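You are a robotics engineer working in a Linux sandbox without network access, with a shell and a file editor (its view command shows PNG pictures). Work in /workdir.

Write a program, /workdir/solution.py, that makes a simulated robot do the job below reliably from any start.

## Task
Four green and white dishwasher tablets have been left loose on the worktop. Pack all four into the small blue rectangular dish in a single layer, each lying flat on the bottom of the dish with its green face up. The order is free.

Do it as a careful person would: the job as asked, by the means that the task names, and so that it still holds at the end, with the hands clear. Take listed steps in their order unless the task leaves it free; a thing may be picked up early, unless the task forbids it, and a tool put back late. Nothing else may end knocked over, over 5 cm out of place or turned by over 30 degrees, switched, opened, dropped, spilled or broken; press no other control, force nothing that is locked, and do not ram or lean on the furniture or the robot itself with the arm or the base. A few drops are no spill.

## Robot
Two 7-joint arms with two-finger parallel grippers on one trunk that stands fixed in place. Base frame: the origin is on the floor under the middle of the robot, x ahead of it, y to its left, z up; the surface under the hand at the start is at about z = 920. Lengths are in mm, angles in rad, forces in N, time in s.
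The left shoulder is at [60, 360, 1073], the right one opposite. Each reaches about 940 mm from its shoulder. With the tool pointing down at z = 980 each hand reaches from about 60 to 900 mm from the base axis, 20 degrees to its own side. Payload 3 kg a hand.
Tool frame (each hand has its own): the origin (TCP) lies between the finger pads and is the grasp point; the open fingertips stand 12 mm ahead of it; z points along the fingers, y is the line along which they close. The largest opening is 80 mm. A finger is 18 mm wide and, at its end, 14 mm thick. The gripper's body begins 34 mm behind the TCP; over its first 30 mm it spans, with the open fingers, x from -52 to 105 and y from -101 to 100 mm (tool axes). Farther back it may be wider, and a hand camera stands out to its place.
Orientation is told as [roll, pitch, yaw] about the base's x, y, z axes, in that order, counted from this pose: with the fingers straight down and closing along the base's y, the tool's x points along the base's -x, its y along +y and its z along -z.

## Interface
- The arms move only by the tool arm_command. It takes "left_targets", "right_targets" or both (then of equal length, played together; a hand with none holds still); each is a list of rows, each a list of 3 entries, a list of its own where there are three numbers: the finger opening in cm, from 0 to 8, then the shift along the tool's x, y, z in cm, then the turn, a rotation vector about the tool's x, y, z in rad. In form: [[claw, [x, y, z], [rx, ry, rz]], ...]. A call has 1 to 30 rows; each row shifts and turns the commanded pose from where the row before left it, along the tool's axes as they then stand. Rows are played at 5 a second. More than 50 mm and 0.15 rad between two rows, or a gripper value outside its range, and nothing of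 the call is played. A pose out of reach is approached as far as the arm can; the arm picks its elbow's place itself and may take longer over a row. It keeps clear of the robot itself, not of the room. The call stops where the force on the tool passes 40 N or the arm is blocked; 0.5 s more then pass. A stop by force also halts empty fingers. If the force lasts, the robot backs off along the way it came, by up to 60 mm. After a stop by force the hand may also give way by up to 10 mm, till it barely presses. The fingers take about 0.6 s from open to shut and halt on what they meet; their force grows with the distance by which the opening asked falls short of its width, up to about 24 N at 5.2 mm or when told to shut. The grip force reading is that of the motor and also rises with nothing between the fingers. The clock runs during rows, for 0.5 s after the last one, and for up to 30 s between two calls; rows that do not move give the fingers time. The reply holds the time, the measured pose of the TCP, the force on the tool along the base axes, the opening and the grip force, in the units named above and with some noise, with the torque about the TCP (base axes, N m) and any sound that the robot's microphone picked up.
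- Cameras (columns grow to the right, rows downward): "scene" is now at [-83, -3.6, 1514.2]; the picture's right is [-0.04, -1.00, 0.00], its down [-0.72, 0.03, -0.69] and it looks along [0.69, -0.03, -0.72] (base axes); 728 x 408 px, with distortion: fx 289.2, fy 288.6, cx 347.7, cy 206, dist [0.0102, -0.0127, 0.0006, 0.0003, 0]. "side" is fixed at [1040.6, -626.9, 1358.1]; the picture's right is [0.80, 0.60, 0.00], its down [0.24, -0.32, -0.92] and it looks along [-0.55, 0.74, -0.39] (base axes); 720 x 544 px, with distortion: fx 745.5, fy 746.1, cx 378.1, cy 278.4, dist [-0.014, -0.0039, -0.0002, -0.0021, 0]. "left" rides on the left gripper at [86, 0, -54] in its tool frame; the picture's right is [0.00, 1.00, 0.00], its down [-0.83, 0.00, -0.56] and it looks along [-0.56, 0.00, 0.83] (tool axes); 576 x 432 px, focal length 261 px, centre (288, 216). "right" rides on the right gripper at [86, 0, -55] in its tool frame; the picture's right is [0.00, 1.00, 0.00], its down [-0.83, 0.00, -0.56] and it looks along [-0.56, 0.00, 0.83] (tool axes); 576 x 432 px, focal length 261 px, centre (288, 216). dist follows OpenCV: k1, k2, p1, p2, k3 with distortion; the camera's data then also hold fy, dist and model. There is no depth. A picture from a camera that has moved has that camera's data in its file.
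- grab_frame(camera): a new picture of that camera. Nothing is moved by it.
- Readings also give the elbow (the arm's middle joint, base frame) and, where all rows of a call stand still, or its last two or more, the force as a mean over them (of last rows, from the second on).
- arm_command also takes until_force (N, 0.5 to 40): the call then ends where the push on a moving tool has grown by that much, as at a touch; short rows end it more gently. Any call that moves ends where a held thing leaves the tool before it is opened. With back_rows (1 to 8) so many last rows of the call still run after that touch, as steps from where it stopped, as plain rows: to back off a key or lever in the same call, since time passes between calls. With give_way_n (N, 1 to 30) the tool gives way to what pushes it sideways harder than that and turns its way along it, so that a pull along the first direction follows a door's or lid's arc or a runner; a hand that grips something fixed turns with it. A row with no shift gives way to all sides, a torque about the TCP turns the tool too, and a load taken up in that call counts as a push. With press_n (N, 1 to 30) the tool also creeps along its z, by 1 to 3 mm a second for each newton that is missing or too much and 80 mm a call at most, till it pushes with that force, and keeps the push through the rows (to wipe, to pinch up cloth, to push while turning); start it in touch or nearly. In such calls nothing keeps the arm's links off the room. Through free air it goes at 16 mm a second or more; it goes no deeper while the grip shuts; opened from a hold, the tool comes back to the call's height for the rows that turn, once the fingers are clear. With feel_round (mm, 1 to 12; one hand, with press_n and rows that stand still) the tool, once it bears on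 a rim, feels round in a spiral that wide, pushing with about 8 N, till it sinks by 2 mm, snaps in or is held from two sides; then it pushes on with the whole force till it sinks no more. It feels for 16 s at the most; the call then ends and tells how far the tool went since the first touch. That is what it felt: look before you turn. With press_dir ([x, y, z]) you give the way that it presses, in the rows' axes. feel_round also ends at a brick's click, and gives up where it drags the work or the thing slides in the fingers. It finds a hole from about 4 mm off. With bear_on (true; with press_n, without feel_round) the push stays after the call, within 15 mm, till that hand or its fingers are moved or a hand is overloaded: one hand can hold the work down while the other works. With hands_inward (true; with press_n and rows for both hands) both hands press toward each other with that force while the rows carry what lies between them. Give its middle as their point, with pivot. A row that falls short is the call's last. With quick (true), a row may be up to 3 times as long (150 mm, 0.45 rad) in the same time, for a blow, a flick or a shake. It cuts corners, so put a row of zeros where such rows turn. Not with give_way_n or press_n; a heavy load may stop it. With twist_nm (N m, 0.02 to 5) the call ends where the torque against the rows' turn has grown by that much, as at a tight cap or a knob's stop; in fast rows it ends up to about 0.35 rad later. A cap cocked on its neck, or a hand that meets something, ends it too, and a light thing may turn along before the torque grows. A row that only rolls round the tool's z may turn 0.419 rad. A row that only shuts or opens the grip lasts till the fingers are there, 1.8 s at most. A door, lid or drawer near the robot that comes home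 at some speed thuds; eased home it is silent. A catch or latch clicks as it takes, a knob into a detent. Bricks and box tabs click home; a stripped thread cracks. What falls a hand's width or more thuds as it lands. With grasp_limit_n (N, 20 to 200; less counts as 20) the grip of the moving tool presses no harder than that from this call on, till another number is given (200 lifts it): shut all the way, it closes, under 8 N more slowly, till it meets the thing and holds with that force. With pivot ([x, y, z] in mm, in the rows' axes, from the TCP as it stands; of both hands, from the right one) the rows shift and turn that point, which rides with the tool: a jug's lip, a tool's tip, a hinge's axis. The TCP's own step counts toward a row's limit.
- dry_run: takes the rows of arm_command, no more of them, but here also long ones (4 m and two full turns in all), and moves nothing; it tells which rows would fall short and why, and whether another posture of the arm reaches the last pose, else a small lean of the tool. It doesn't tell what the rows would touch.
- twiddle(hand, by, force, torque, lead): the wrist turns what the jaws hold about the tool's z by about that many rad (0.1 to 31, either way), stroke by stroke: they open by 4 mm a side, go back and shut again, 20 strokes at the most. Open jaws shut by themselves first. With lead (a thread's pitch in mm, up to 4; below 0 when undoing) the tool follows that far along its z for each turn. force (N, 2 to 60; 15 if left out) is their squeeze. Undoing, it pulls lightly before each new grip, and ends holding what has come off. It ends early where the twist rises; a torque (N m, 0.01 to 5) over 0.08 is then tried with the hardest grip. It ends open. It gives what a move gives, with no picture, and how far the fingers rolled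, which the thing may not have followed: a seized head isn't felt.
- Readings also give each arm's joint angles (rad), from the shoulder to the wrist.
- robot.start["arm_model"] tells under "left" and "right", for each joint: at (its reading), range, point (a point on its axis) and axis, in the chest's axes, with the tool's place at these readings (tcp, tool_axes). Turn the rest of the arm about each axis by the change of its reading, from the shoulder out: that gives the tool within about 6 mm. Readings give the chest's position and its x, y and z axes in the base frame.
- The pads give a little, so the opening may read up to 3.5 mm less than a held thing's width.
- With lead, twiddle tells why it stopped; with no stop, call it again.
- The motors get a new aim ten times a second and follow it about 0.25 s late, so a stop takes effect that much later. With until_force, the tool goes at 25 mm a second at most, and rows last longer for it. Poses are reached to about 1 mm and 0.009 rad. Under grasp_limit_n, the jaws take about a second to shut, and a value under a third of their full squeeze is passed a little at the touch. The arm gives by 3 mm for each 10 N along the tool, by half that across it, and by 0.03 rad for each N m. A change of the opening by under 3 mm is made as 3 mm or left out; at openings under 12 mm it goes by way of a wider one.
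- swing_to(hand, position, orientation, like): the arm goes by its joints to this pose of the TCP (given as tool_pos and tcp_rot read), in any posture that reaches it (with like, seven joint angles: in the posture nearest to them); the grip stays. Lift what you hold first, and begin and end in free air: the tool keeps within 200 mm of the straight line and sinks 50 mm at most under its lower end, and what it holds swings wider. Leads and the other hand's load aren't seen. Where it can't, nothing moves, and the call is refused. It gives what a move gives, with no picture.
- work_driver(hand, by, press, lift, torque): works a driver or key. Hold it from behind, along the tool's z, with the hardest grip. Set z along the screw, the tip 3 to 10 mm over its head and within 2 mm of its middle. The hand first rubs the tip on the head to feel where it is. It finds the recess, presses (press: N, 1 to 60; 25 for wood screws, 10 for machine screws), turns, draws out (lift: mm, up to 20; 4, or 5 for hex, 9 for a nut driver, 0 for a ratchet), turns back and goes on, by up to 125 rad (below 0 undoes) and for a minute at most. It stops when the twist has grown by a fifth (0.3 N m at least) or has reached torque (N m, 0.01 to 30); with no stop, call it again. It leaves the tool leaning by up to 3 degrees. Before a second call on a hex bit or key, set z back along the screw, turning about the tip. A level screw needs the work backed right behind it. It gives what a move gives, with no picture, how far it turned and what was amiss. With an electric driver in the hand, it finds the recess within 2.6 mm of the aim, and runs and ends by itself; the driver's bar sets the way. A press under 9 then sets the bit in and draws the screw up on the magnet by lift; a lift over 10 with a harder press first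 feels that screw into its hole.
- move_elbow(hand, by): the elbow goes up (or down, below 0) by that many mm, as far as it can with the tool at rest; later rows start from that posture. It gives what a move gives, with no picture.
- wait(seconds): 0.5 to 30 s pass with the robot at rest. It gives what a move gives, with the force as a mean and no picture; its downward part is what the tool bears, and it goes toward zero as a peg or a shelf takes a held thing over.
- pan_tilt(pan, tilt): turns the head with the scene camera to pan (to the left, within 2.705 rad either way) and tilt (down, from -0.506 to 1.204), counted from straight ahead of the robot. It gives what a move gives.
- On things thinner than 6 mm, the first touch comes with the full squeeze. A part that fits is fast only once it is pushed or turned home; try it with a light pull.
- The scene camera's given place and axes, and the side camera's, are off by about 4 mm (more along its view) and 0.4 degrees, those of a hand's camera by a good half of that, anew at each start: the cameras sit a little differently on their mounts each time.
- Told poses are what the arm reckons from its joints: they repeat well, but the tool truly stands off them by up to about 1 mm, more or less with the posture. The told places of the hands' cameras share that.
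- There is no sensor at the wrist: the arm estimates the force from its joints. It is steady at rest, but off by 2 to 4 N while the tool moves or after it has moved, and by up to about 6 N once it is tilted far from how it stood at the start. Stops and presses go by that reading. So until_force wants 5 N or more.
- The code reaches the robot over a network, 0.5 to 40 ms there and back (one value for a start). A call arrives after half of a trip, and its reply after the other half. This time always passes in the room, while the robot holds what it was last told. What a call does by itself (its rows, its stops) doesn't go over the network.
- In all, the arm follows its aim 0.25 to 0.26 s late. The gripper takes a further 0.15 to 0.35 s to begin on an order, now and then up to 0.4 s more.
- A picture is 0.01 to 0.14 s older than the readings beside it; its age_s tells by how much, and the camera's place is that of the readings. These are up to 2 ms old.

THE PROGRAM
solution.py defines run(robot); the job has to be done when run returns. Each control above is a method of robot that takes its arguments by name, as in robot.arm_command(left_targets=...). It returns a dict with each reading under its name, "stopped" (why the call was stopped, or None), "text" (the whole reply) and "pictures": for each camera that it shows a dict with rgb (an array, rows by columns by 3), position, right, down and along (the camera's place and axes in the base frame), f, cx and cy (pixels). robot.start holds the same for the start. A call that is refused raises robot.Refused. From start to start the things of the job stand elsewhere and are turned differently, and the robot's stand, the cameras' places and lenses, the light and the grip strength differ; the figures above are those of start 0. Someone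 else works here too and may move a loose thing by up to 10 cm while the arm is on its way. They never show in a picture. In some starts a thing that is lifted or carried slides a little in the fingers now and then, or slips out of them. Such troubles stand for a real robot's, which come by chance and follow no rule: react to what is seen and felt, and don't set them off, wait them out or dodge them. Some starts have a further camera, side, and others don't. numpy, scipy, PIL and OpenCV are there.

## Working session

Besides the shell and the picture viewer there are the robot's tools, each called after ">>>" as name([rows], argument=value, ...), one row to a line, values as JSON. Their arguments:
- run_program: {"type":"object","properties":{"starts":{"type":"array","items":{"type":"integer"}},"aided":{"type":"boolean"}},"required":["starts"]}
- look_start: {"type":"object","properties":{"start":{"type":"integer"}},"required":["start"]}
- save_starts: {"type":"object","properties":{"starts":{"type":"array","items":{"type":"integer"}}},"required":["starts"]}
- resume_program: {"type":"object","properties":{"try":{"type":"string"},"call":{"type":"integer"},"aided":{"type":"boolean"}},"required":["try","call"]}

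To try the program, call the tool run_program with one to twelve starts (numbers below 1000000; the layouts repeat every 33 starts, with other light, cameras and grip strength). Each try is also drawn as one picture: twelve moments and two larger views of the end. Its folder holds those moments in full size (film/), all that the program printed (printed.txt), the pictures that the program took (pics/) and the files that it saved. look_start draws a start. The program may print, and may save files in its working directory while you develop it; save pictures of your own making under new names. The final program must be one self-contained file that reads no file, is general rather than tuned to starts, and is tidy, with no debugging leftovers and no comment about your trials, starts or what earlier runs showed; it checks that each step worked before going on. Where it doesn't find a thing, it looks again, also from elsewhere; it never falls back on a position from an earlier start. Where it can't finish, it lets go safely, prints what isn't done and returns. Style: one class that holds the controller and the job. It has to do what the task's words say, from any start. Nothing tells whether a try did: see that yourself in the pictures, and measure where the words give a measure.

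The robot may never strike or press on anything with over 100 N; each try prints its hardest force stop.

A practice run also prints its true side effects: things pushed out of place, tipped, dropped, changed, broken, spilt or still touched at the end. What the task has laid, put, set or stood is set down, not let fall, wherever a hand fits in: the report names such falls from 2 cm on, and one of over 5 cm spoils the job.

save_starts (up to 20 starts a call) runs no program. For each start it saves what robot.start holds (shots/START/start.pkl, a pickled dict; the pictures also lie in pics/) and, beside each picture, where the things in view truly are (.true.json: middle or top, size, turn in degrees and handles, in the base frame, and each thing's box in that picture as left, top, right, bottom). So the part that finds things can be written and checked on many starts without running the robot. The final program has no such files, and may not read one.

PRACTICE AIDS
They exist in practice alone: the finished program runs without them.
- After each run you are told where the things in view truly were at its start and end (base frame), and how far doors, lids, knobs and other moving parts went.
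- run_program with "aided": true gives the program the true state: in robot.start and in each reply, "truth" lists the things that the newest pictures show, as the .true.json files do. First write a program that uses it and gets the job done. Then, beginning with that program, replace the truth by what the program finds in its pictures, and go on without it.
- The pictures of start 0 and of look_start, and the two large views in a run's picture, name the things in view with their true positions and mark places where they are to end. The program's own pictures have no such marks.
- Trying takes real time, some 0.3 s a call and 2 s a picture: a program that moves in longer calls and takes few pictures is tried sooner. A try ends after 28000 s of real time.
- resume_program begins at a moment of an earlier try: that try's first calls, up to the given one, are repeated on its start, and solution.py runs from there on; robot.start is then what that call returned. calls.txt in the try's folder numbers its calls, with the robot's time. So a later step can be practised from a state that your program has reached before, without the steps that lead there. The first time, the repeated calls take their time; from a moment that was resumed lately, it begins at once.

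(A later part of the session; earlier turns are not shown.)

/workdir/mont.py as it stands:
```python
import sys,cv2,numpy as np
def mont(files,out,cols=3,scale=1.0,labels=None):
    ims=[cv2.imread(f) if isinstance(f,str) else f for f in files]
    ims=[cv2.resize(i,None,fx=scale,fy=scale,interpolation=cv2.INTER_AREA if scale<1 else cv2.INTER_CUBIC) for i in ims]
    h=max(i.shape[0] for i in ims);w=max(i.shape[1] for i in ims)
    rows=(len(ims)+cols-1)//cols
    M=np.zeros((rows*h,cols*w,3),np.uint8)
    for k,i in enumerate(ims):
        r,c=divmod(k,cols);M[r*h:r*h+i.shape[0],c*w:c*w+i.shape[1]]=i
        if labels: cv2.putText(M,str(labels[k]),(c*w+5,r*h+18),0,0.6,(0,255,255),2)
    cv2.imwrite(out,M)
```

View /tmp/a.png

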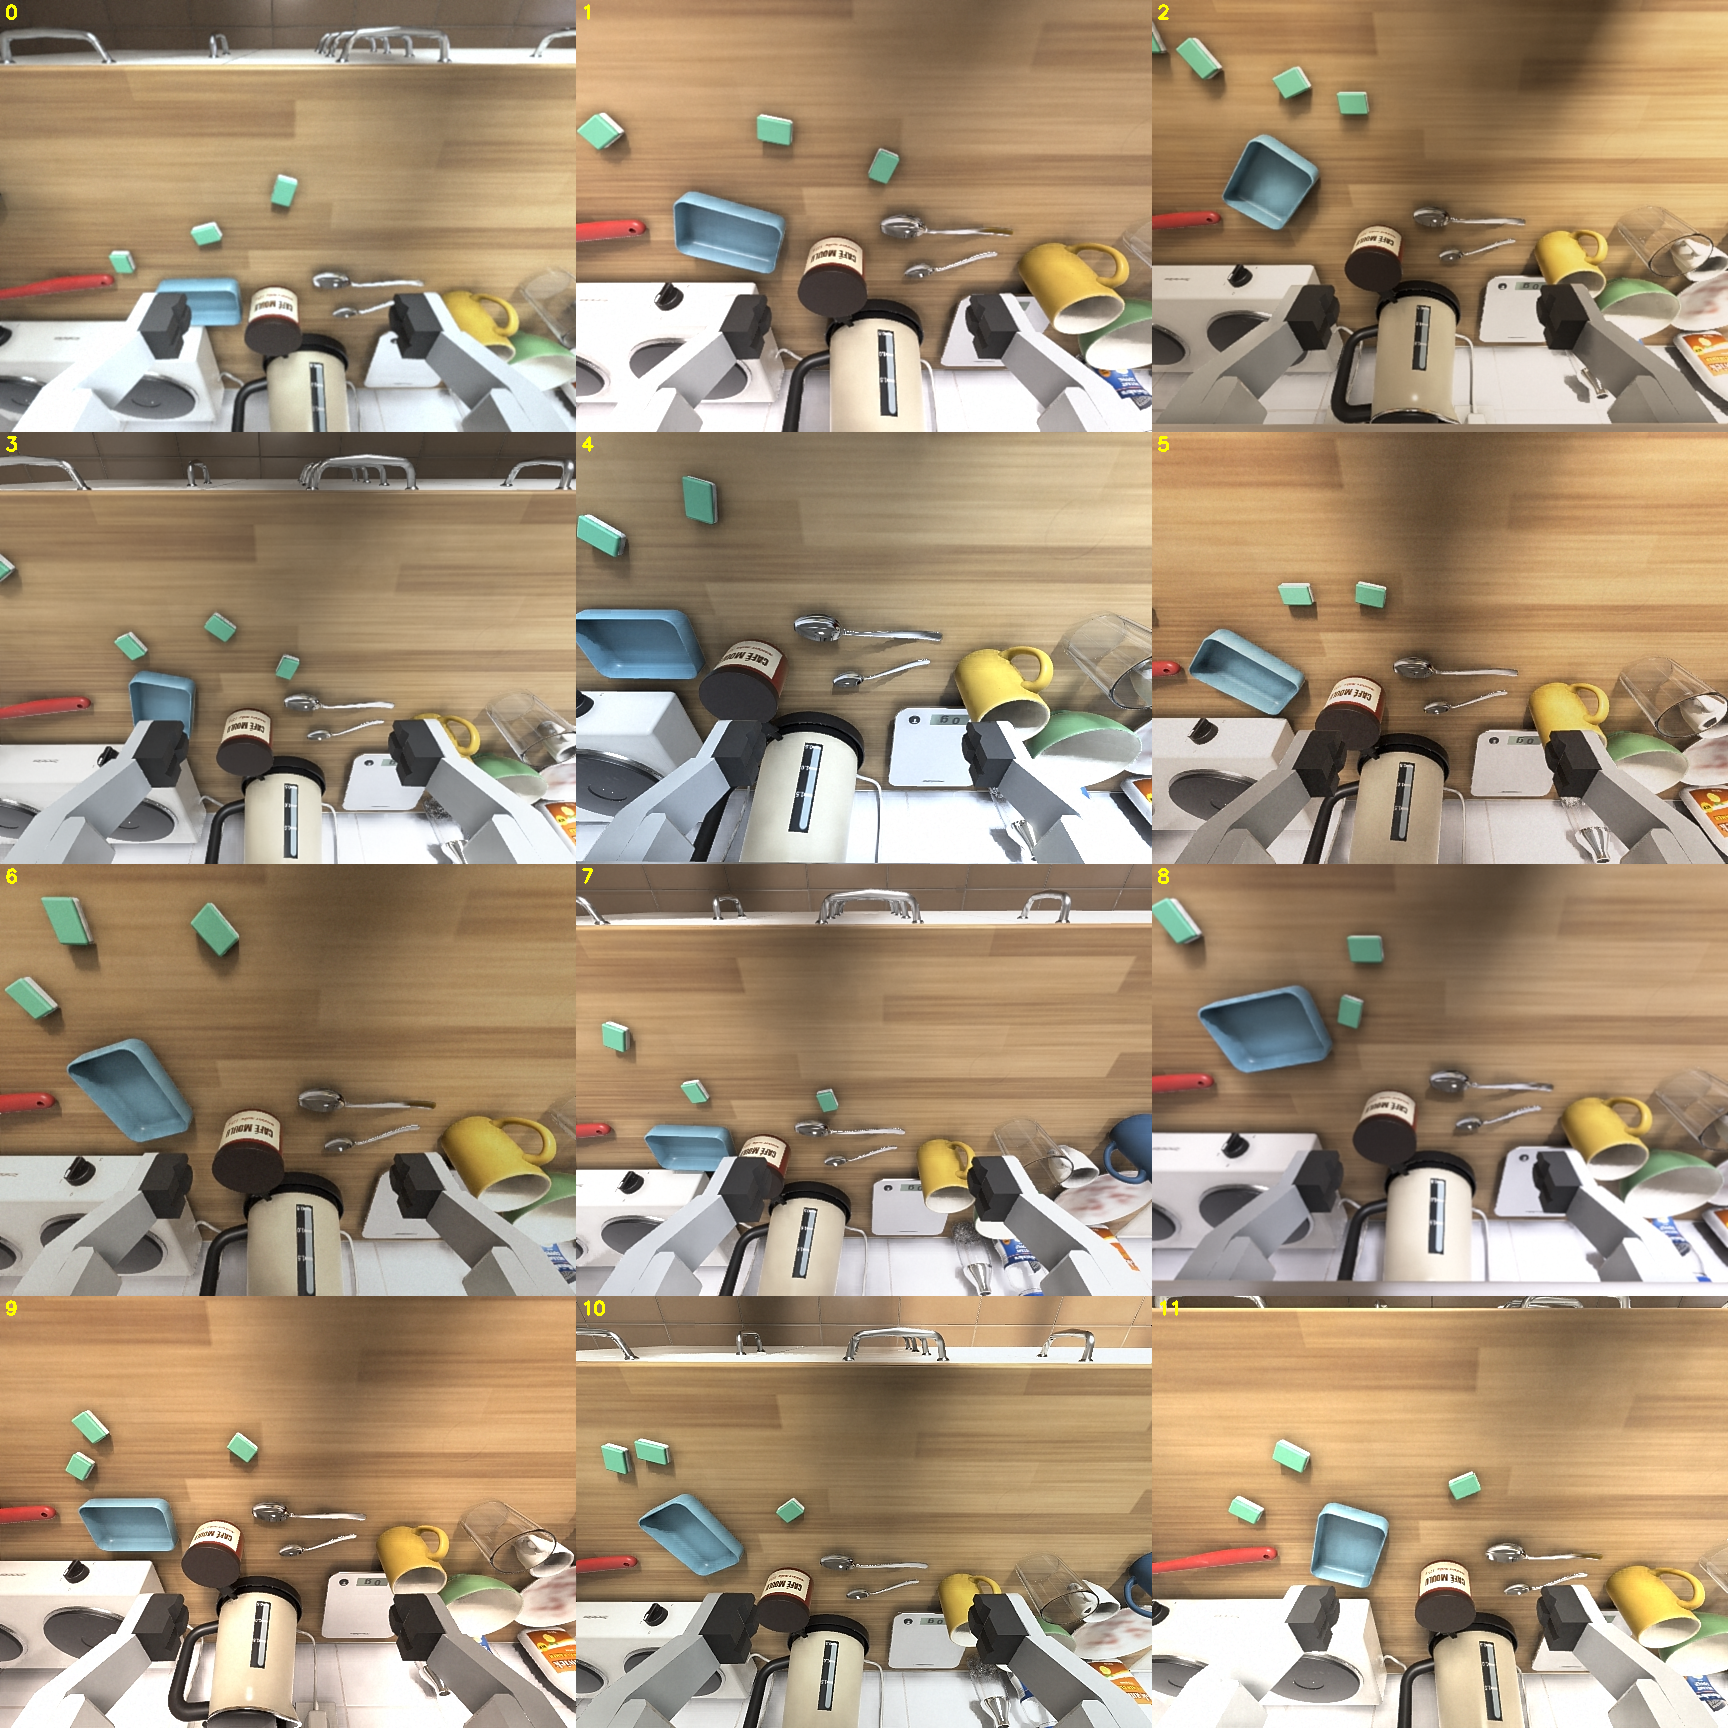

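View /tmp/b.png

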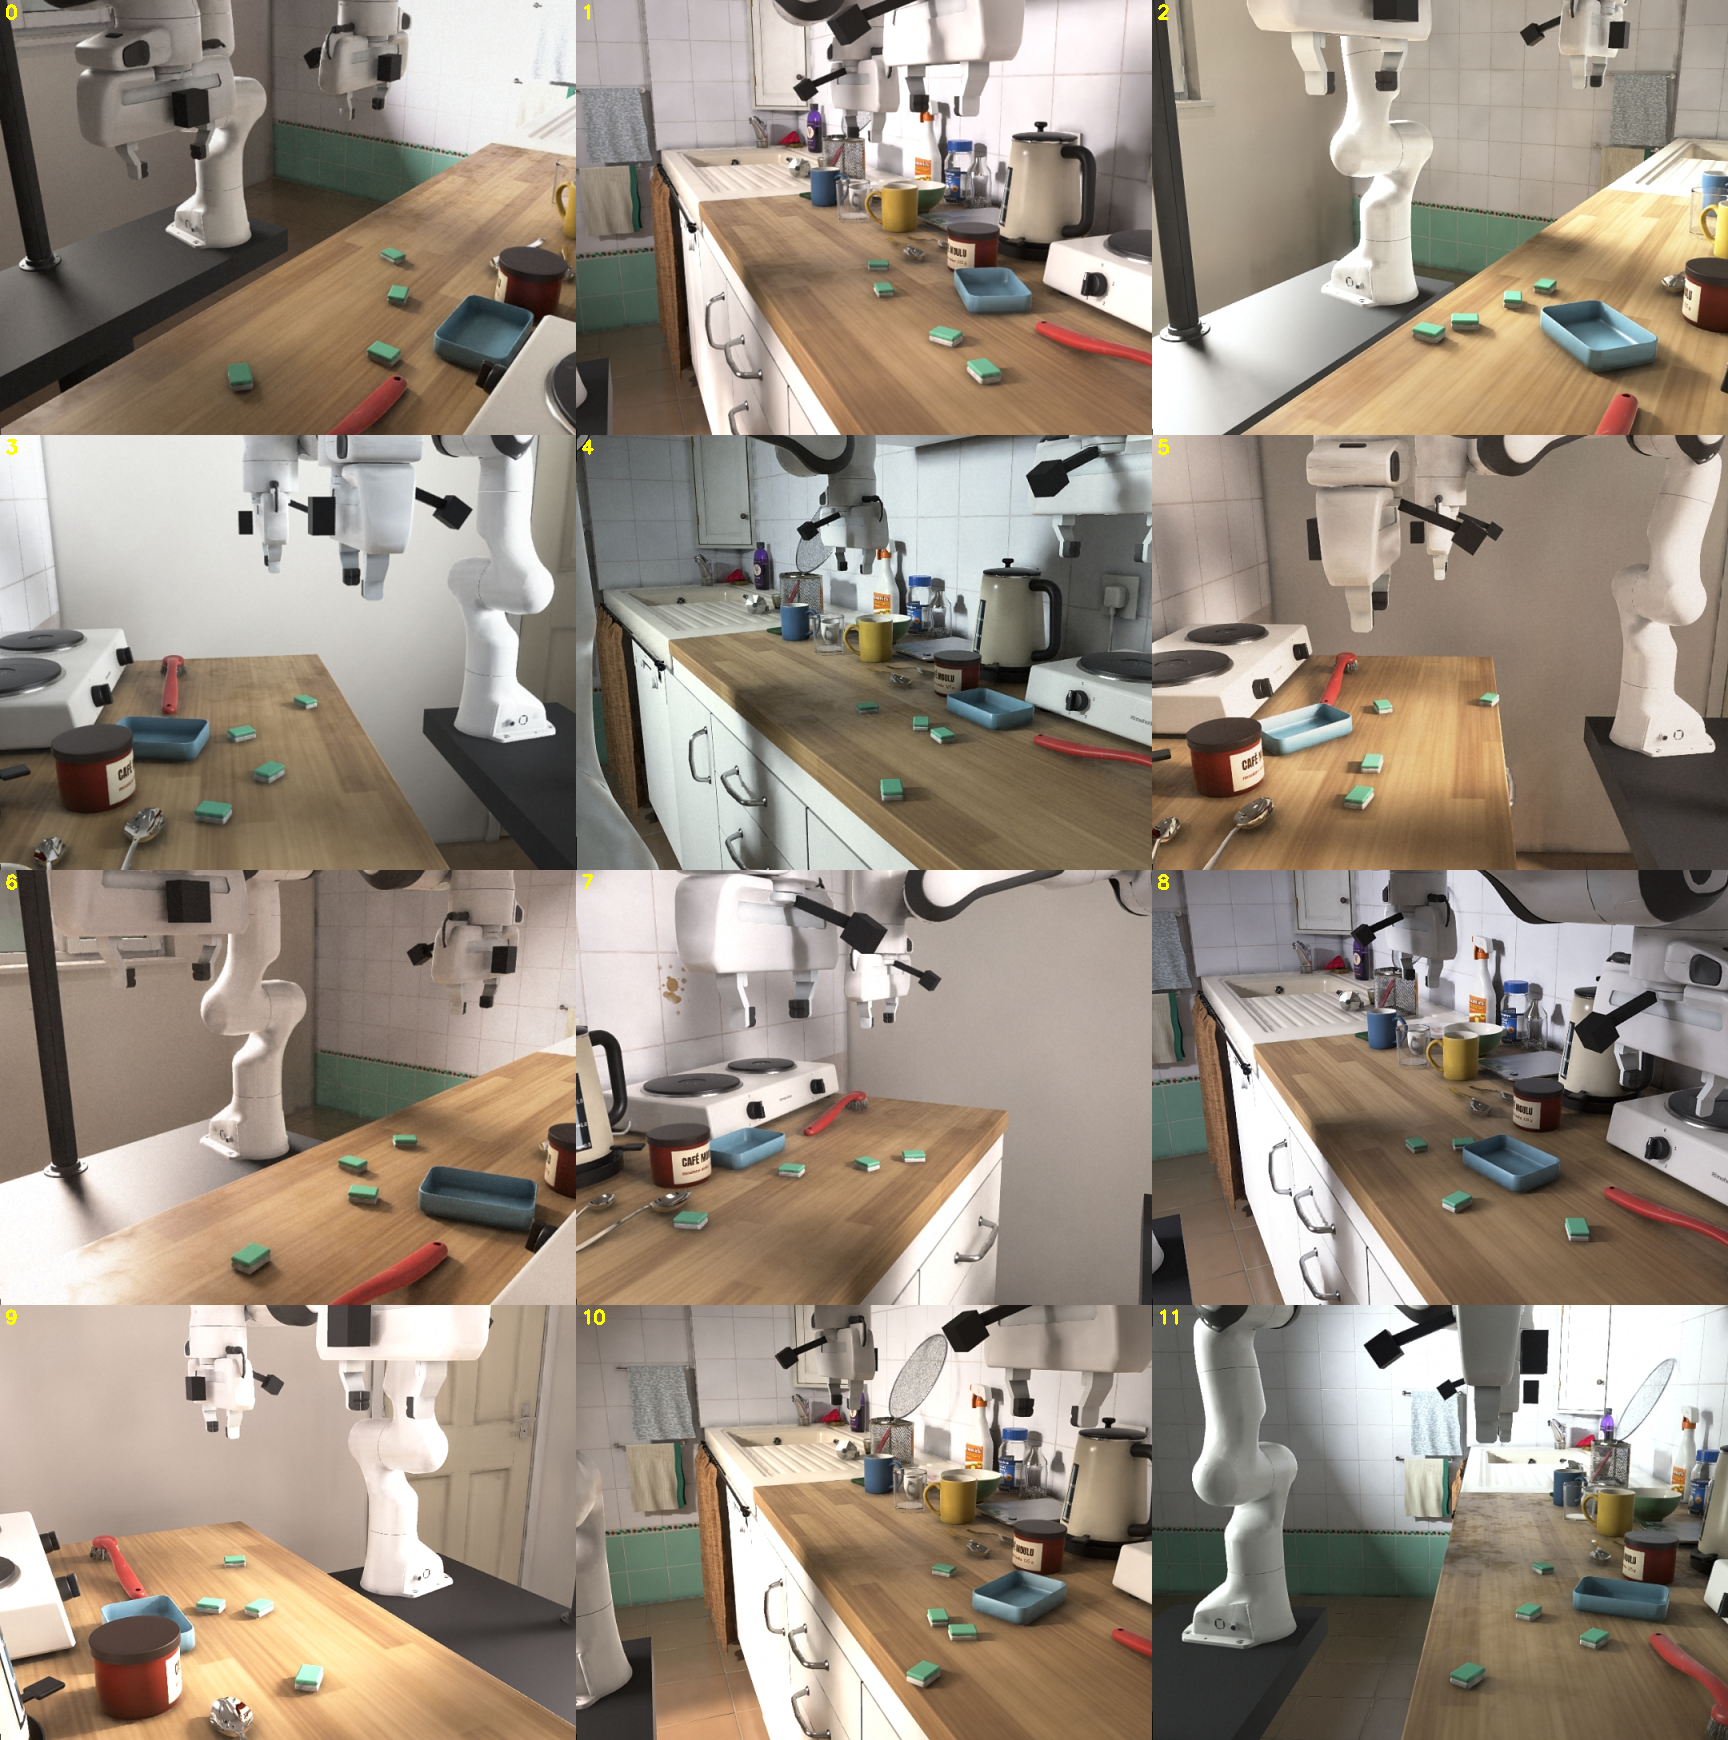

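```bash
cd /workdir; cat > summ2.py <<'E'
import json,glob,pickle,sys,numpy as np
def things(s):
    th={}
    for f in glob.glob(f'shots/{s}/pics/*.true.json'):
        for t in json.load(open(f))['things']:
            if 'centre' in t: th[(t['name'],tuple(t['centre']))]=t
    return list(th.values())
if __name__=='__main__':
  names=set()
  for s in range(33):
    T=things(s)+things(s+33)
    g=lambda n:next((t for t in T if t['name']==n),None)
    names|={t['name'] for t in T}
    tin=g('ground coffee tin');dish=g('tablet dish');dial=g('left hot plate heat dial');br=g('dish brush');ks=g('kettle switch');sp=g('spoon')
    r=lambda t:None if t is None else (np.array(t['centre'][:2])-tin['centre'][:2]).tolist()
    print(s,'tin',tin['centre'][:2],'dish',r(dish),dish['yaw'],'dial',r(dial),'brush',r(br),'ks',r(ks),'spoon',r(sp))
  print(names)
  for t in things(1)+things(7)+things(10):
    if 'tablet' not in t['name']: print(t['name'],t['centre'],t.get('size'),t.get('foot_top_z'))
E
python3 summ2.py
```

```text
0 tin [855.0, 155.0] dish [-15.0, -122.0] -89.0 dial [38.0, -245.0] brush [-55.0, -385.0] ks [88.0, 2.0] spoon [-57.0, 155.0]
1 tin [755.0, 205.0] dish [-54.0, -137.0] 70.0 dial [38.0, -245.0] brush [-55.0, -385.0] ks [88.0, 2.0] spoon [-57.0, 155.0]
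2 tin [755.0, 105.0] dish [-123.0, -145.0] -42.0 dial [38.0, -245.0] brush [-55.0, -385.0] ks [88.0, 2.0] spoon [-57.0, 155.0]
3 tin [805.0, 205.0] dish [-55.0, -133.0] -14.0 dial [38.0, -245.0] brush [-55.0, -385.0] ks [88.0, 2.0] spoon [-57.0, 155.0]
4 tin [755.0, 155.0] dish [-40.0, -135.0] -90.0 dial [38.0, -245.0] brush [-55.0, -385.0] ks [88.0, 2.0] spoon [-57.0, 155.0]
5 tin [755.0, 205.0] dish [-54.0, -149.0] -134.0 dial [38.0, -245.0] brush [-55.0, -385.0] ks [88.0, 2.0] spoon [-57.0, 155.0]
6 tin [805.0, 205.0] dish [-76.0, -139.0] -163.0 dial [38.0, -245.0] brush [-55.0, -385.0] ks [88.0, 2.0] spoon [-57.0, 155.0]
7 tin [805.0, 205.0] dish [-20.0, -122.0] 87.0 dial [38.0, -245.0] brush [-55.0, -385.0] ks None spoon [-57.0, 155.0]
8 tin [755.0, 205.0] dish [-142.0, -138.0] -79.0 dial [38.0, -245.0] brush [-55.0, -385.0] ks [88.0, 2.0] spoon [-57.0, 155.0]
9 tin [755.0, 155.0] dish [-40.0, -135.0] -90.0 dial [38.0, -245.0] brush [-55.0, -385.0] ks [88.0, 2.0] spoon [-57.0, 155.0]
10 tin [805.0, 155.0] dish [-121.0, -129.0] 26.0 dial [38.0, -245.0] brush [-55.0, -385.0] ks None spoon [-57.0, 155.0]
11 tin [805.0, 205.0] dish [-78.0, -141.0] 159.0 dial [38.0, -245.0] brush [-55.0, -385.0] ks [88.0, 2.0] spoon [-57.0, 155.0]
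12 tin [755.0, 105.0] dish [-72.0, -143.0] -104.0 dial [38.0, -245.0] brush [-55.0, -385.0] ks [88.0, 2.0] spoon [-57.0, 155.0]
13 tin [805.0, 205.0] dish [-35.0, -144.0] -109.0 dial [38.0, -245.0] brush [-55.0, -385.0] ks None spoon [-57.0, 155.0]
14 tin [755.0, 105.0] dish [-40.0, -135.0] -90.0 dial [38.0, -245.0] brush [-55.0, -385.0] ks [88.0, 2.0] spoon [-57.0, 155.0]
15 tin [805.0, 205.0] dish [-81.0, -139.0] 62.0 dial [38.0, -245.0] brush [-55.0, -385.0] ks [88.0, 2.0] spoon [-57.0, 155.0]
16 tin [805.0, 105.0] dish [-123.0, -144.0] -21.0 dial [38.0, -245.0] brush [-55.0, -385.0] ks [88.0, 2.0] spoon [-57.0, 155.0]
17 tin [805.0, 155.0] dish [-104.0, -151.0] -109.0 dial [38.0, -245.0] brush [-55.0, -385.0] ks [88.0, 2.0] spoon [-57.0, 155.0]
18 tin [755.0, 155.0] dish [-40.0, -135.0] -90.0 dial [38.0, -245.0] brush [-55.0, -385.0] ks None spoon [-57.0, 155.0]
19 tin [805.0, 105.0] dish [-40.0, -135.0] -90.0 dial [38.0, -245.0] brush [-55.0, -385.0] ks None spoon [-57.0, 155.0]
20 tin [855.0, 155.0] dish [-152.0, -135.0] -92.0 dial None brush [-55.0, -385.0] ks [88.0, 2.0] spoon [-57.0, 155.0]
21 tin [755.0, 155.0] dish [-40.0, -135.0] -90.0 dial [38.0, -245.0] brush [-55.0, -385.0] ks [88.0, 2.0] spoon [-57.0, 155.0]
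22 tin [855.0, 155.0] dish [-75.0, -111.0] 1.0 dial [38.0, -245.0] brush [-55.0, -385.0] ks [88.0, 2.0] spoon [-57.0, 155.0]
23 tin [805.0, 155.0] dish [-62.0, -126.0] -96.0 dial [38.0, -245.0] brush [-55.0, -385.0] ks [88.0, 2.0] spoon [-57.0, 155.0]
24 tin [755.0, 105.0] dish [-40.0, -135.0] -90.0 dial None brush [-55.0, -385.0] ks [88.0, 2.0] spoon [-57.0, 155.0]
25 tin [805.0, 205.0] dish [-40.0, -135.0] -90.0 dial [38.0, -245.0] brush [-55.0, -385.0] ks None spoon [-57.0, 155.0]
26 tin [805.0, 205.0] dish [-116.0, -139.0] -3.0 dial [38.0, -245.0] brush [-55.0, -385.0] ks [88.0, 2.0] spoon [-57.0, 155.0]
27 tin [805.0, 155.0] dish [-73.0, -124.0] 170.0 dial [38.0, -245.0] brush [-55.0, -385.0] ks [88.0, 2.0] spoon [-57.0, 155.0]
28 tin [805.0, 155.0] dish [-60.0, -130.0] 89.0 dial None brush [-55.0, -385.0] ks [88.0, 2.0] spoon [-57.0, 155.0]
29 tin [855.0, 155.0] dish [-53.0, -148.0] -69.0 dial [38.0, -245.0] brush [-55.0, -385.0] ks None spoon [-57.0, 155.0]Traceback (most recent call last):
  File "/workdir/summ2.py", line 16, in <module>
    print(s,'tin',tin['centre'][:2],'dish',r(dish),dish['yaw'],'dial',r(dial),'brush',r(br),'ks',r(ks),'spoon',r(sp))
                  ~~~^^^^^^^^^^
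TypeError: 'NoneType' object is not subscriptable
```

```bash
cd /workdir; mkdir -p dev; cat > dev/base.py <<'E'
import time, pickle
import numpy as np, cv2
from scipy.spatial.transform import Rotation as Rot
R0=np.diag([-1.,1.,-1.])
def ori(yaw,pitch=0.):
    return Rot.from_euler('z',yaw).as_matrix()@Rot.from_euler('y',-pitch).as_matrix()@R0
class B:
    def __init__(s,robot):
        s.r=robot; s.st=robot.start; s.grip={'left':8,'right':8}; s.n=0
    def pose(s,h):
        return np.array(s.st[h+'_tool_pos'],float), Rot.from_euler('xyz',s.st[h+'_tcp_rot']).as_matrix()@R0
    def rows(s,h,p,R,step=40,turn=.13,grip=None):
        p0,Ra=s.pose(h); rv=Rot.from_matrix(Ra.T@R).as_rotvec(); d=np.array(p)-p0
        n=int(max(1,np.ceil(np.linalg.norm(d)/step),np.ceil(np.linalg.norm(rv)/turn)))
        out=[]
        for i in range(n):
            Ri=Ra@Rot.from_rotvec(rv*i/n).as_matrix()
            out.append([s.grip[h],(Ri.T@d/n/10).tolist(),(rv/n).tolist()])
        return out
    def go(s,h,p,R,grip=None,step=40,**k):
        if grip is not None: s.grip[h]=grip
        rows=s.rows(h,p,R,step)
        t=time.time()
        for i in range(0,len(rows),30):
            s.st=s.r.arm_command(**{h+'_targets':rows[i:i+30]},**k)
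        q,Q=s.pose(h)
        print(h,'go',np.round(p,1),'->',q,'ang err',round(Rot.from_matrix(Q.T@R).magnitude(),4),s.st['stopped'],list(s.st['pictures']),'t',s.st['time'],round(time.time()-t,2),'F',s.st[h+'_force'],'w',s.st[h+'_grip_width'],'q',s.st[h+'_joint angles'])
        return s.st
    def snap(s,c,tag=''):
        r=s.r.grab_frame(camera=c); s.n+=1
        pickle.dump(r,open(f'snap{s.n:03d}_{c}{tag}.pkl','wb'))
        return r
E
cat dev/base.py > solution.py; cat >> solution.py <<'E'
def run(robot):
    b=B(robot)
    print([a for a in dir(robot) if not a.startswith('_')])
    b.go('right',[450,-350,1150],ori(0))
    print(b.st['text'])
    for p,y,t in [((700,30,1100),0,0),((760,30,1100),0,0),((760,120,1100),0,0),((760,-60,1100),0,0),((740,30,1100),-1.57,0),((740,30,1100),-3.0,0),((740,30,1100),-1.57,0),((780,30,1030),0,0.3)]:
        b.go('left',p,ori(y,t)); b.snap('left')
    b.snap('side')
    r=robot.dry_run(left_targets=b.rows('left',[860,30,1050],ori(0)))
    print(r)
    b.go('left',[550,300,1150],ori(0))
    for y in (0,0.93,-0.64,0.93+1.57):
        b.go('right',[700,-200,1160],ori(y),grip=3); b.snap('side')
E
```

```text
(no output)
```

>>> run_program(starts=[0], aided=true)

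```text
start 0: the program ran to its end; ended at 39 s after 28 calls; force stops 0; side effects: none; picture: runs/003_start0/film.png
truly, at the start (base frame, mm): dishwasher tablet middle [633.0, 173.0, 927.0], turned -18.0 degrees; tablet dish top [840.0, 33.0, 924.0], turned -89.0 degrees; dishwasher tablet middle [701.0, 64.0, 927.0], turned 107.0 degrees; dishwasher tablet middle [755.0, -73.0, 927.0], turned 179.0 degrees; dishwasher tablet middle [645.0, -211.0, 927.0], turned -41.0 degrees; coffee tin lid middle [855.0, 155.0, 988.0], turned -90.0 degrees; spoon middle [798.0, 310.0, 929.0], turned -97.0 degrees; ground coffee tin middle [855.0, 155.0, 955.0], turned -90.0 degrees; dish brush middle [800.0, -230.0, 940.0], turned -88.0 degrees; tablet dish middle [840.0, 33.0, 934.0], turned -89.0 degrees; teaspoon middle [865.0, 325.0, 927.0], turned -76.0 degrees; left hot plate heat dial middle [893.0, -90.0, 963.0], turned to 210.0 degrees (shut 210.0, open 0.0); kettle switch middle [943.0, 157.0, 958.0], turned to 0.0 degrees (shut 0.0, open 14.0); right hot plate heat dial middle [893.0, -320.0, 963.0], turned to 210.0 degrees (shut 210.0, open 0.0)
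truly, at the end (base frame, mm): dishwasher tablet middle [633.0, 173.0, 927.0], turned -18.0 degrees; tablet dish top [840.0, 33.0, 924.0], turned -89.0 degrees; dishwasher tablet middle [701.0, 64.0, 927.0], turned 107.0 degrees; dishwasher tablet middle [755.0, -73.0, 927.0], turned 179.0 degrees; dishwasher tablet middle [645.0, -211.0, 927.0], turned -41.0 degrees; dish brush middle [800.0, -230.0, 940.0], turned -88.0 degrees; left hot plate heat dial middle [893.0, -90.0, 963.0], turned to 210.0 degrees (shut 210.0, open 0.0); right hot plate heat dial middle [893.0, -320.0, 963.0], turned to 210.0 degrees (shut 210.0, open 0.0); spoon middle [798.0, 310.0, 929.0], turned -97.0 degrees; tablet dish middle [840.0, 33.0, 934.0], turned -89.0 degrees; coffee tin lid middle [855.0, 155.0, 988.0], turned -90.0 degrees; teaspoon middle [865.0, 325.0, 927.0], turned -76.0 degrees; hot plate middle [1035.0, -205.0, 962.0], turned -90.0 degrees; ground coffee tin middle [855.0, 155.0, 955.0], turned -90.0 degrees; mug middle [848.0, 475.0, 967.0], turned 155.0 degrees; tumbler middle [805.0, 595.0, 966.0], turned -90.0 degrees
truly, parts that move: left hot plate heat dial turns from 210 (shut) to 0 (open) degrees: 210 at the start, 210 to 210 on the way, 210 at the end; kettle switch turns from 0 (shut) to 14 (open) degrees: 0 at the start, 0 to 0 on the way, 0 at the end; right hot plate heat dial turns from 210 (shut) to 0 (open) degrees: 210 at the start, 210 to 210 on the way, 210 at the end; kettle lid turns from 0 (shut) to 82 (open) degrees: -0 at the start, -0 to -0 on the way, -0 at the end; kitchen scale tare button slides from 0 (shut) to 2 (open) mm: -0 at the start, -0 to -0 on the way, -0 at the end
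, {'name': 'ground coffee tin', 'centre': [855.0, 155.0, 955.0], 'size': [84.0, 84.0, 70.0], 'yaw': -90.0, 'tilt': 0, 'foot_top_z': [920.0, 990.0]}, {'name': 'left hot plate heat dial', 'centre': [893.0, -90.0, 963.0], 'handles': [[895.0, -90.0, 963.0]], 'moves': 'turns', 'axis': [-0.98, 0.0, 0.18], 'pivot': [904.0, -90.0, 961.0], 'now': 210.0, 'shut_open': [210.0, 0.0]}, {'name': 'kettle switch', 'centre': [943.0, 157.0, 958.0], 'handles': [[939.0, 155.0, 962.0]], 'moves': 'turns', 'axis': [0.5, -0.87, 0.0], 'pivot': [977.0, 177.0, 958.0], 'now': 0.0, 'shut_open': [0.0, 14.0]}, {'name': 'spoon', 'centre': [798.0, 310.0, 929.0], 'size': [189.0, 39.0, 18.0], 'yaw': -97.0, 'tilt': 0, 'foot_top_z': [920.0, 938.0], 'handles': [[801.0, 336.0, 928.0]]}, {'name': 'dish brush', 'centre': [800.0, -230.0, 940.0], 'size': [250.0, 50.0, 39.0], 'yaw': -88.0, 'tilt': 0, 'foot_top_z': [920.0, 959.0], 'handles': [[797.0, -165.0, 933.0]]}, {'name': 'kettle', 'centre': [1040.0, 181.0, 1034.0], 'size': [219.0, 156.0, 196.0], 'yaw': -90.0, 'tilt': 0, 'foot_top_z': [936.0, 1132.0], 'handles': [[1040.0, 88.0, 1049.0]]}, {'name': 'teaspoon', 'centre': [865.0, 325.0, 927.0], 'size': [140.0, 29.0, 14.0], 'yaw': -76.0, 'tilt': 0, 'foot_top_z': [920.0, 934.0], 'handles': [[860.0, 344.0, 927.0]]}, {'name': 'kettle lid', 'centre': [1041.0, 209.0, 1135.0], 'handles': [[1040.0, 226.0, 1158.0]], 'moves': 'turns', 'axis': [1.0, 0.0, 0.0], 'pivot': [1040.0, 151.0, 1135.0], 'now': -0.0, 'shut_open': [0.0, 82.0]}, {'name': 'kettle base', 'centre': [1040.0, 213.0, 931.0], 'size': [179.0, 179.0, 23.0], 'yaw': -90.0, 'tilt': 0, 'foot_top_z': [920.0, 943.0]}], 'pictures': {}}
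left go [ 550  300 1150] -> [ 552.7  300.3 1150.7] ang err 0.0098 None [] t 24.1 3.63 F [0.4, 0.5, 0.2] w 79.9 q [0.29, -0.202, -0.154, 2.087, -0.037, 1.255, 0.141]
right go [ 700 -200 1160] -> [ 699.7 -201.1 1161. ] ang err 0.0054 None [] t 27.0 3.61 F [-2.1, 0.6, -2.7] w 30.0 q [0.215, 0.328, 0.035, 1.396, -0.012, 1.421, 0.253]
right go [ 700 -200 1160] -> [ 700.5 -199.2 1159.8] ang err 0.0041 None [] t 29.9 3.08 F [-1.2, -0.4, -1.6] w 30.0 q [0.136, 0.33, 0.136, 1.401, -0.042, 1.412, -0.661]
right go [ 700 -200 1160] -> [ 699.9 -199.9 1159.8] ang err 0.0055 None [] t 33.0 3.41 F [-0.3, 0.6, -1.8] w 30.0 q [0.267, 0.323, -0.026, 1.41, 0.005, 1.403, 0.881]
right go [ 700 -200 1160] -> [ 699.6 -200.  1159.7] ang err 0.0079 None [] t 38.6 5.46 F [-1.6, 1.1, -3.1] w 30.0 q [-0.005, 0.342, 0.312, 1.398, -0.106, 1.422, -2.201]
```

```bash
cd /workdir; ls runs/003_start0 runs/003_start0/pics | head -70; cut -c1-700 runs/003_start0/printed.txt | head -50; cat runs/003_start0/calls.txt | cut -c1-150 | head -30
```

```text
runs/003_start0:
calls.txt
film
film.png
pics
printed.txt
snap001_left.pkl
snap002_left.pkl
snap003_left.pkl
snap004_left.pkl
snap005_left.pkl
snap006_left.pkl
snap007_left.pkl
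snap008_left.pkl
snap009_side.pkl
snap010_side.pkl
snap011_side.pkl
snap012_side.pkl
snap013_side.pkl
solution.py

runs/003_start0/pics:
000_left.json
000_left.png
000_right.json
000_right.png
000_scene.json
000_scene.png
000_side.json
000_side.png
003_left.json
003_left.png
006_left.json
006_left.png
008_left.json
008_left.png
010_left.json
010_left.png
013_left.json
013_left.png
015_left.json
015_left.png
018_left.json
018_left.png
020_left.json
020_left.png
021_side.json
021_side.png
026_side.json
026_side.png
029_side.json
029_side.png
031_side.json
031_side.png
034_side.json
034_side.png
['Refused', 'start']
right go [ 450 -350 1150] -> [ 449.8 -349.7 1150.3] ang err 0.0036 None [] t 1.6 1.89 F [-0.3, 1.1, -1.5] w 79.9 q [0.124, -0.536, -0.084, 2.393, -0.04, 1.281, 0.063]
time: 1.6
left_tool_pos: [561.3, 178.5, 1161.9]
left_tcp_rot: [0.0, 0.0, -0.004]
left_force: [-0.2, -1.2, -0.6]
left_wrist_torque: [-0.32, -0.19, -0.13]
left_grip_width: 79.9
left_finger_force: 0.1
left_joint angles: [0.258, -0.093, 0.086, 1.941, 0.009, 1.292, 0.339]
left_elbow: [108.9, 339.9, 1394.9]
right_tool_pos: [449.8, -349.7, 1150.3]
right_tcp_rot: [0.003, -0.002, 0.0]
right_force: [-0.3, 1.1, -1.5]
right_wrist_torque: [0.01, 0.08, 0.03]
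right_grip_width: 79.9
right_finger_force: 0.1
right_joint angles: [0.124, -0.536, -0.084, 2.393, -0.04, 1.281, 0.063]
right_elbow: [-28.9, -378.0, 1387.0]
right joints allow a turn about the tool's z of: [3.142, -4.712]
chest position: [0.2, 0.3, 1073.1]
chest axes: [[1.0, 0.0, 0.0], [0.0, 1.0, -0.0002], [0.0, 0.0002, 1.0]]
head pan, tilt: [-0.044, 0.81]
left go [ 700   30 1100] -> [ 700.6   30.9 1101.3] ang err 0.002 None [] t 4.0 2.6 F [-0.4, 0.1, 0.5] w 79.9 q [0.379, 0.572, 0.14, 1.18, -0.077, 1.395, 0.508]
left go [ 760   30 1100] -> [ 754.1   30.2 1099.4] ang err 0.0073 None [] t 5.9 1.98 F [-0.3, 0.0, 1.0] w 79.9 q [0.415, 1.012, 0.108, 0.421, -0.091, 1.71, 0.466]
left go [ 760  120 1100] -> [ 759.5  119.1 1099.9] ang err 0.0047 None [] t 7.3 1.86 F [-1.0, -0.8, 0.5] w 79.9 q [0.283, 0.667, 0.08, 1.026, -0.049, 1.447, 0.347]
left go [ 760  -60 1100] -> [ 759.2   42.5 1099.9] ang err 0.0058 None [] t 8.8 1.89 F [-0.4, -0.4, 0.6] w 79.9 q [0.41, 1.047, 0.075, 0.353, -0.068, 1.738, 0.433]
left go [ 740   30 1100] -> [ 740.4   30.  1099.4] ang err 0.0067 None [] t 11.9 4.43 F [-0.3, -0.8, 0.9] w 79.9 q [0.342, 0.801, 0.229, 0.81, -0.164, 1.55, -1.068]
left go [ 740   30 1100] -> [ 740.2   30.6 1100.4] ang err 0.0028 None [] t 14.7 2.69 F [-1.0, -1.2, 0.3] w 79.9 q [0.248, 0.808, 0.415, 0.831, -0.295, 1.546, -2.449]
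left go [ 740   30 1100] -> [ 739.7   29.7 1100.7] ang err 0.0085 None [] t 17.6 3.3 F [-0.4, 0.2, 0.9] w 79.9 q [0.34, 0.785, 0.225, 0.833, -0.157, 1.534, -1.056]
left go [ 780   30 1030] -> [ 779.9   30.4 1029.6] ang err 0.0042 None [] t 20.8 3.62 F [-0.6, -1.4, 1.5] w 79.9 q [0.501, 0.689, -0.068, 1.248, -0.106, 0.942, 0.508]
{'stopped': None, 'text': 'left hand would fall short: row 2, 3 (row 2: the arm is stretched; short by 22.0 mm and 0.07 rad; no clear posture reaches the last pose from here)', 'left hand would fall short': 'row 2, 3 (row 2: the arm is stretched; short by 22.0 mm and 0.07 rad; no clear posture reaches the last pose from here)', 'truth': [{'name': 'dishwasher tablet', 'centre': [633.0, 173.0, 927.0], 'size': [35.0, 25.0, 13.0], 'yaw': -18.0, 'tilt': 0, 'foot_top_z': [920.0, 933.0]}, {'name': 'tablet dish', 'top': [840.0, 33.0, 924.0], 'size': [124.0, 84.0], 'yaw': -89.0}, {'name': 'dishwasher tablet', 'centre': [701.0, 64.0, 927.0], 'size': [35.0, 25.0, 13.0], 'yaw': 107.0, 'tilt': 0, 'foot_t
left go [ 550  300 1150] -> [ 552.7  300.3 1150.7] ang err 0.0098 None [] t 24.1 3.63 F [0.4, 0.5, 0.2] w 79.9 q [0.29, -0.202, -0.154, 2.087, -0.037, 1.255, 0.141]
right go [ 700 -200 1160] -> [ 699.7 -201.1 1161. ] ang err 0.0054 None [] t 27.0 3.61 F [-2.1, 0.6, -2.7] w 30.0 q [0.215, 0.328, 0.035, 1.396, -0.012, 1.421, 0.253]
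right go [ 700 -200 1160] -> [ 700.5 -199.2 1159.8] ang err 0.0041 None [] t 29.9 3.08 F [-1.2, -0.4, -1.6] w 30.0 q [0.136, 0.33, 0.136, 1.401, -0.042, 1.412, -0.661]
right go [ 700 -200 1160] -> [ 699.9 -199.9 1159.8] ang err 0.0055 None [] t 33.0 3.41 F [-0.3, 0.6, -1.8] w 30.0 q [0.267, 0.323, -0.026, 1.41, 0.005, 1.403, 0.881]
right go [ 700 -200 1160] -> [ 699.6 -200.  1159.7] ang err 0.0079 None [] t 38.6 5.46 F [-1.6, 1.1, -3.1] w 30.0 q [-0.005, 0.342, 0.312, 1.398, -0.106, 1.422, -2.201]
1 1.6 s arm_command
2 4.0 s arm_command
3 4.0 s grab_frame
4 5.9 s arm_command
5 5.9 s grab_frame
6 7.3 s arm_command
7 7.3 s grab_frame
8 8.8 s arm_command
9 8.8 s grab_frame
10 11.9 s arm_command
11 11.9 s grab_frame
12 14.7 s arm_command
13 14.7 s grab_frame
14 17.6 s arm_command
15 17.6 s grab_frame
16 20.8 s arm_command
17 20.8 s grab_frame
18 20.8 s grab_frame
19 20.8 s dry_run
20 24.1 s arm_command
21 27.0 s arm_command
22 27.0 s grab_frame
23 29.9 s arm_command
24 29.9 s grab_frame
25 33.0 s arm_command
26 33.0 s grab_frame
27 38.6 s arm_command
28 38.6 s grab_frame
```

```bash
cd /workdir; python3 -c "
from mont import mont
import glob
f=sorted(glob.glob('runs/003_start0/pics/0*_left.png'))[1:]
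mont([f[i] for i in (0,2,4,5,7)]+[f[1]],'/tmp/a.png',3,1)
f=sorted(glob.glob('runs/003_start0/pics/0*_side.png'))[1:]
mont(f[1:],'/tmp/b.png',2,1)
"
```

```text
(no output)
```

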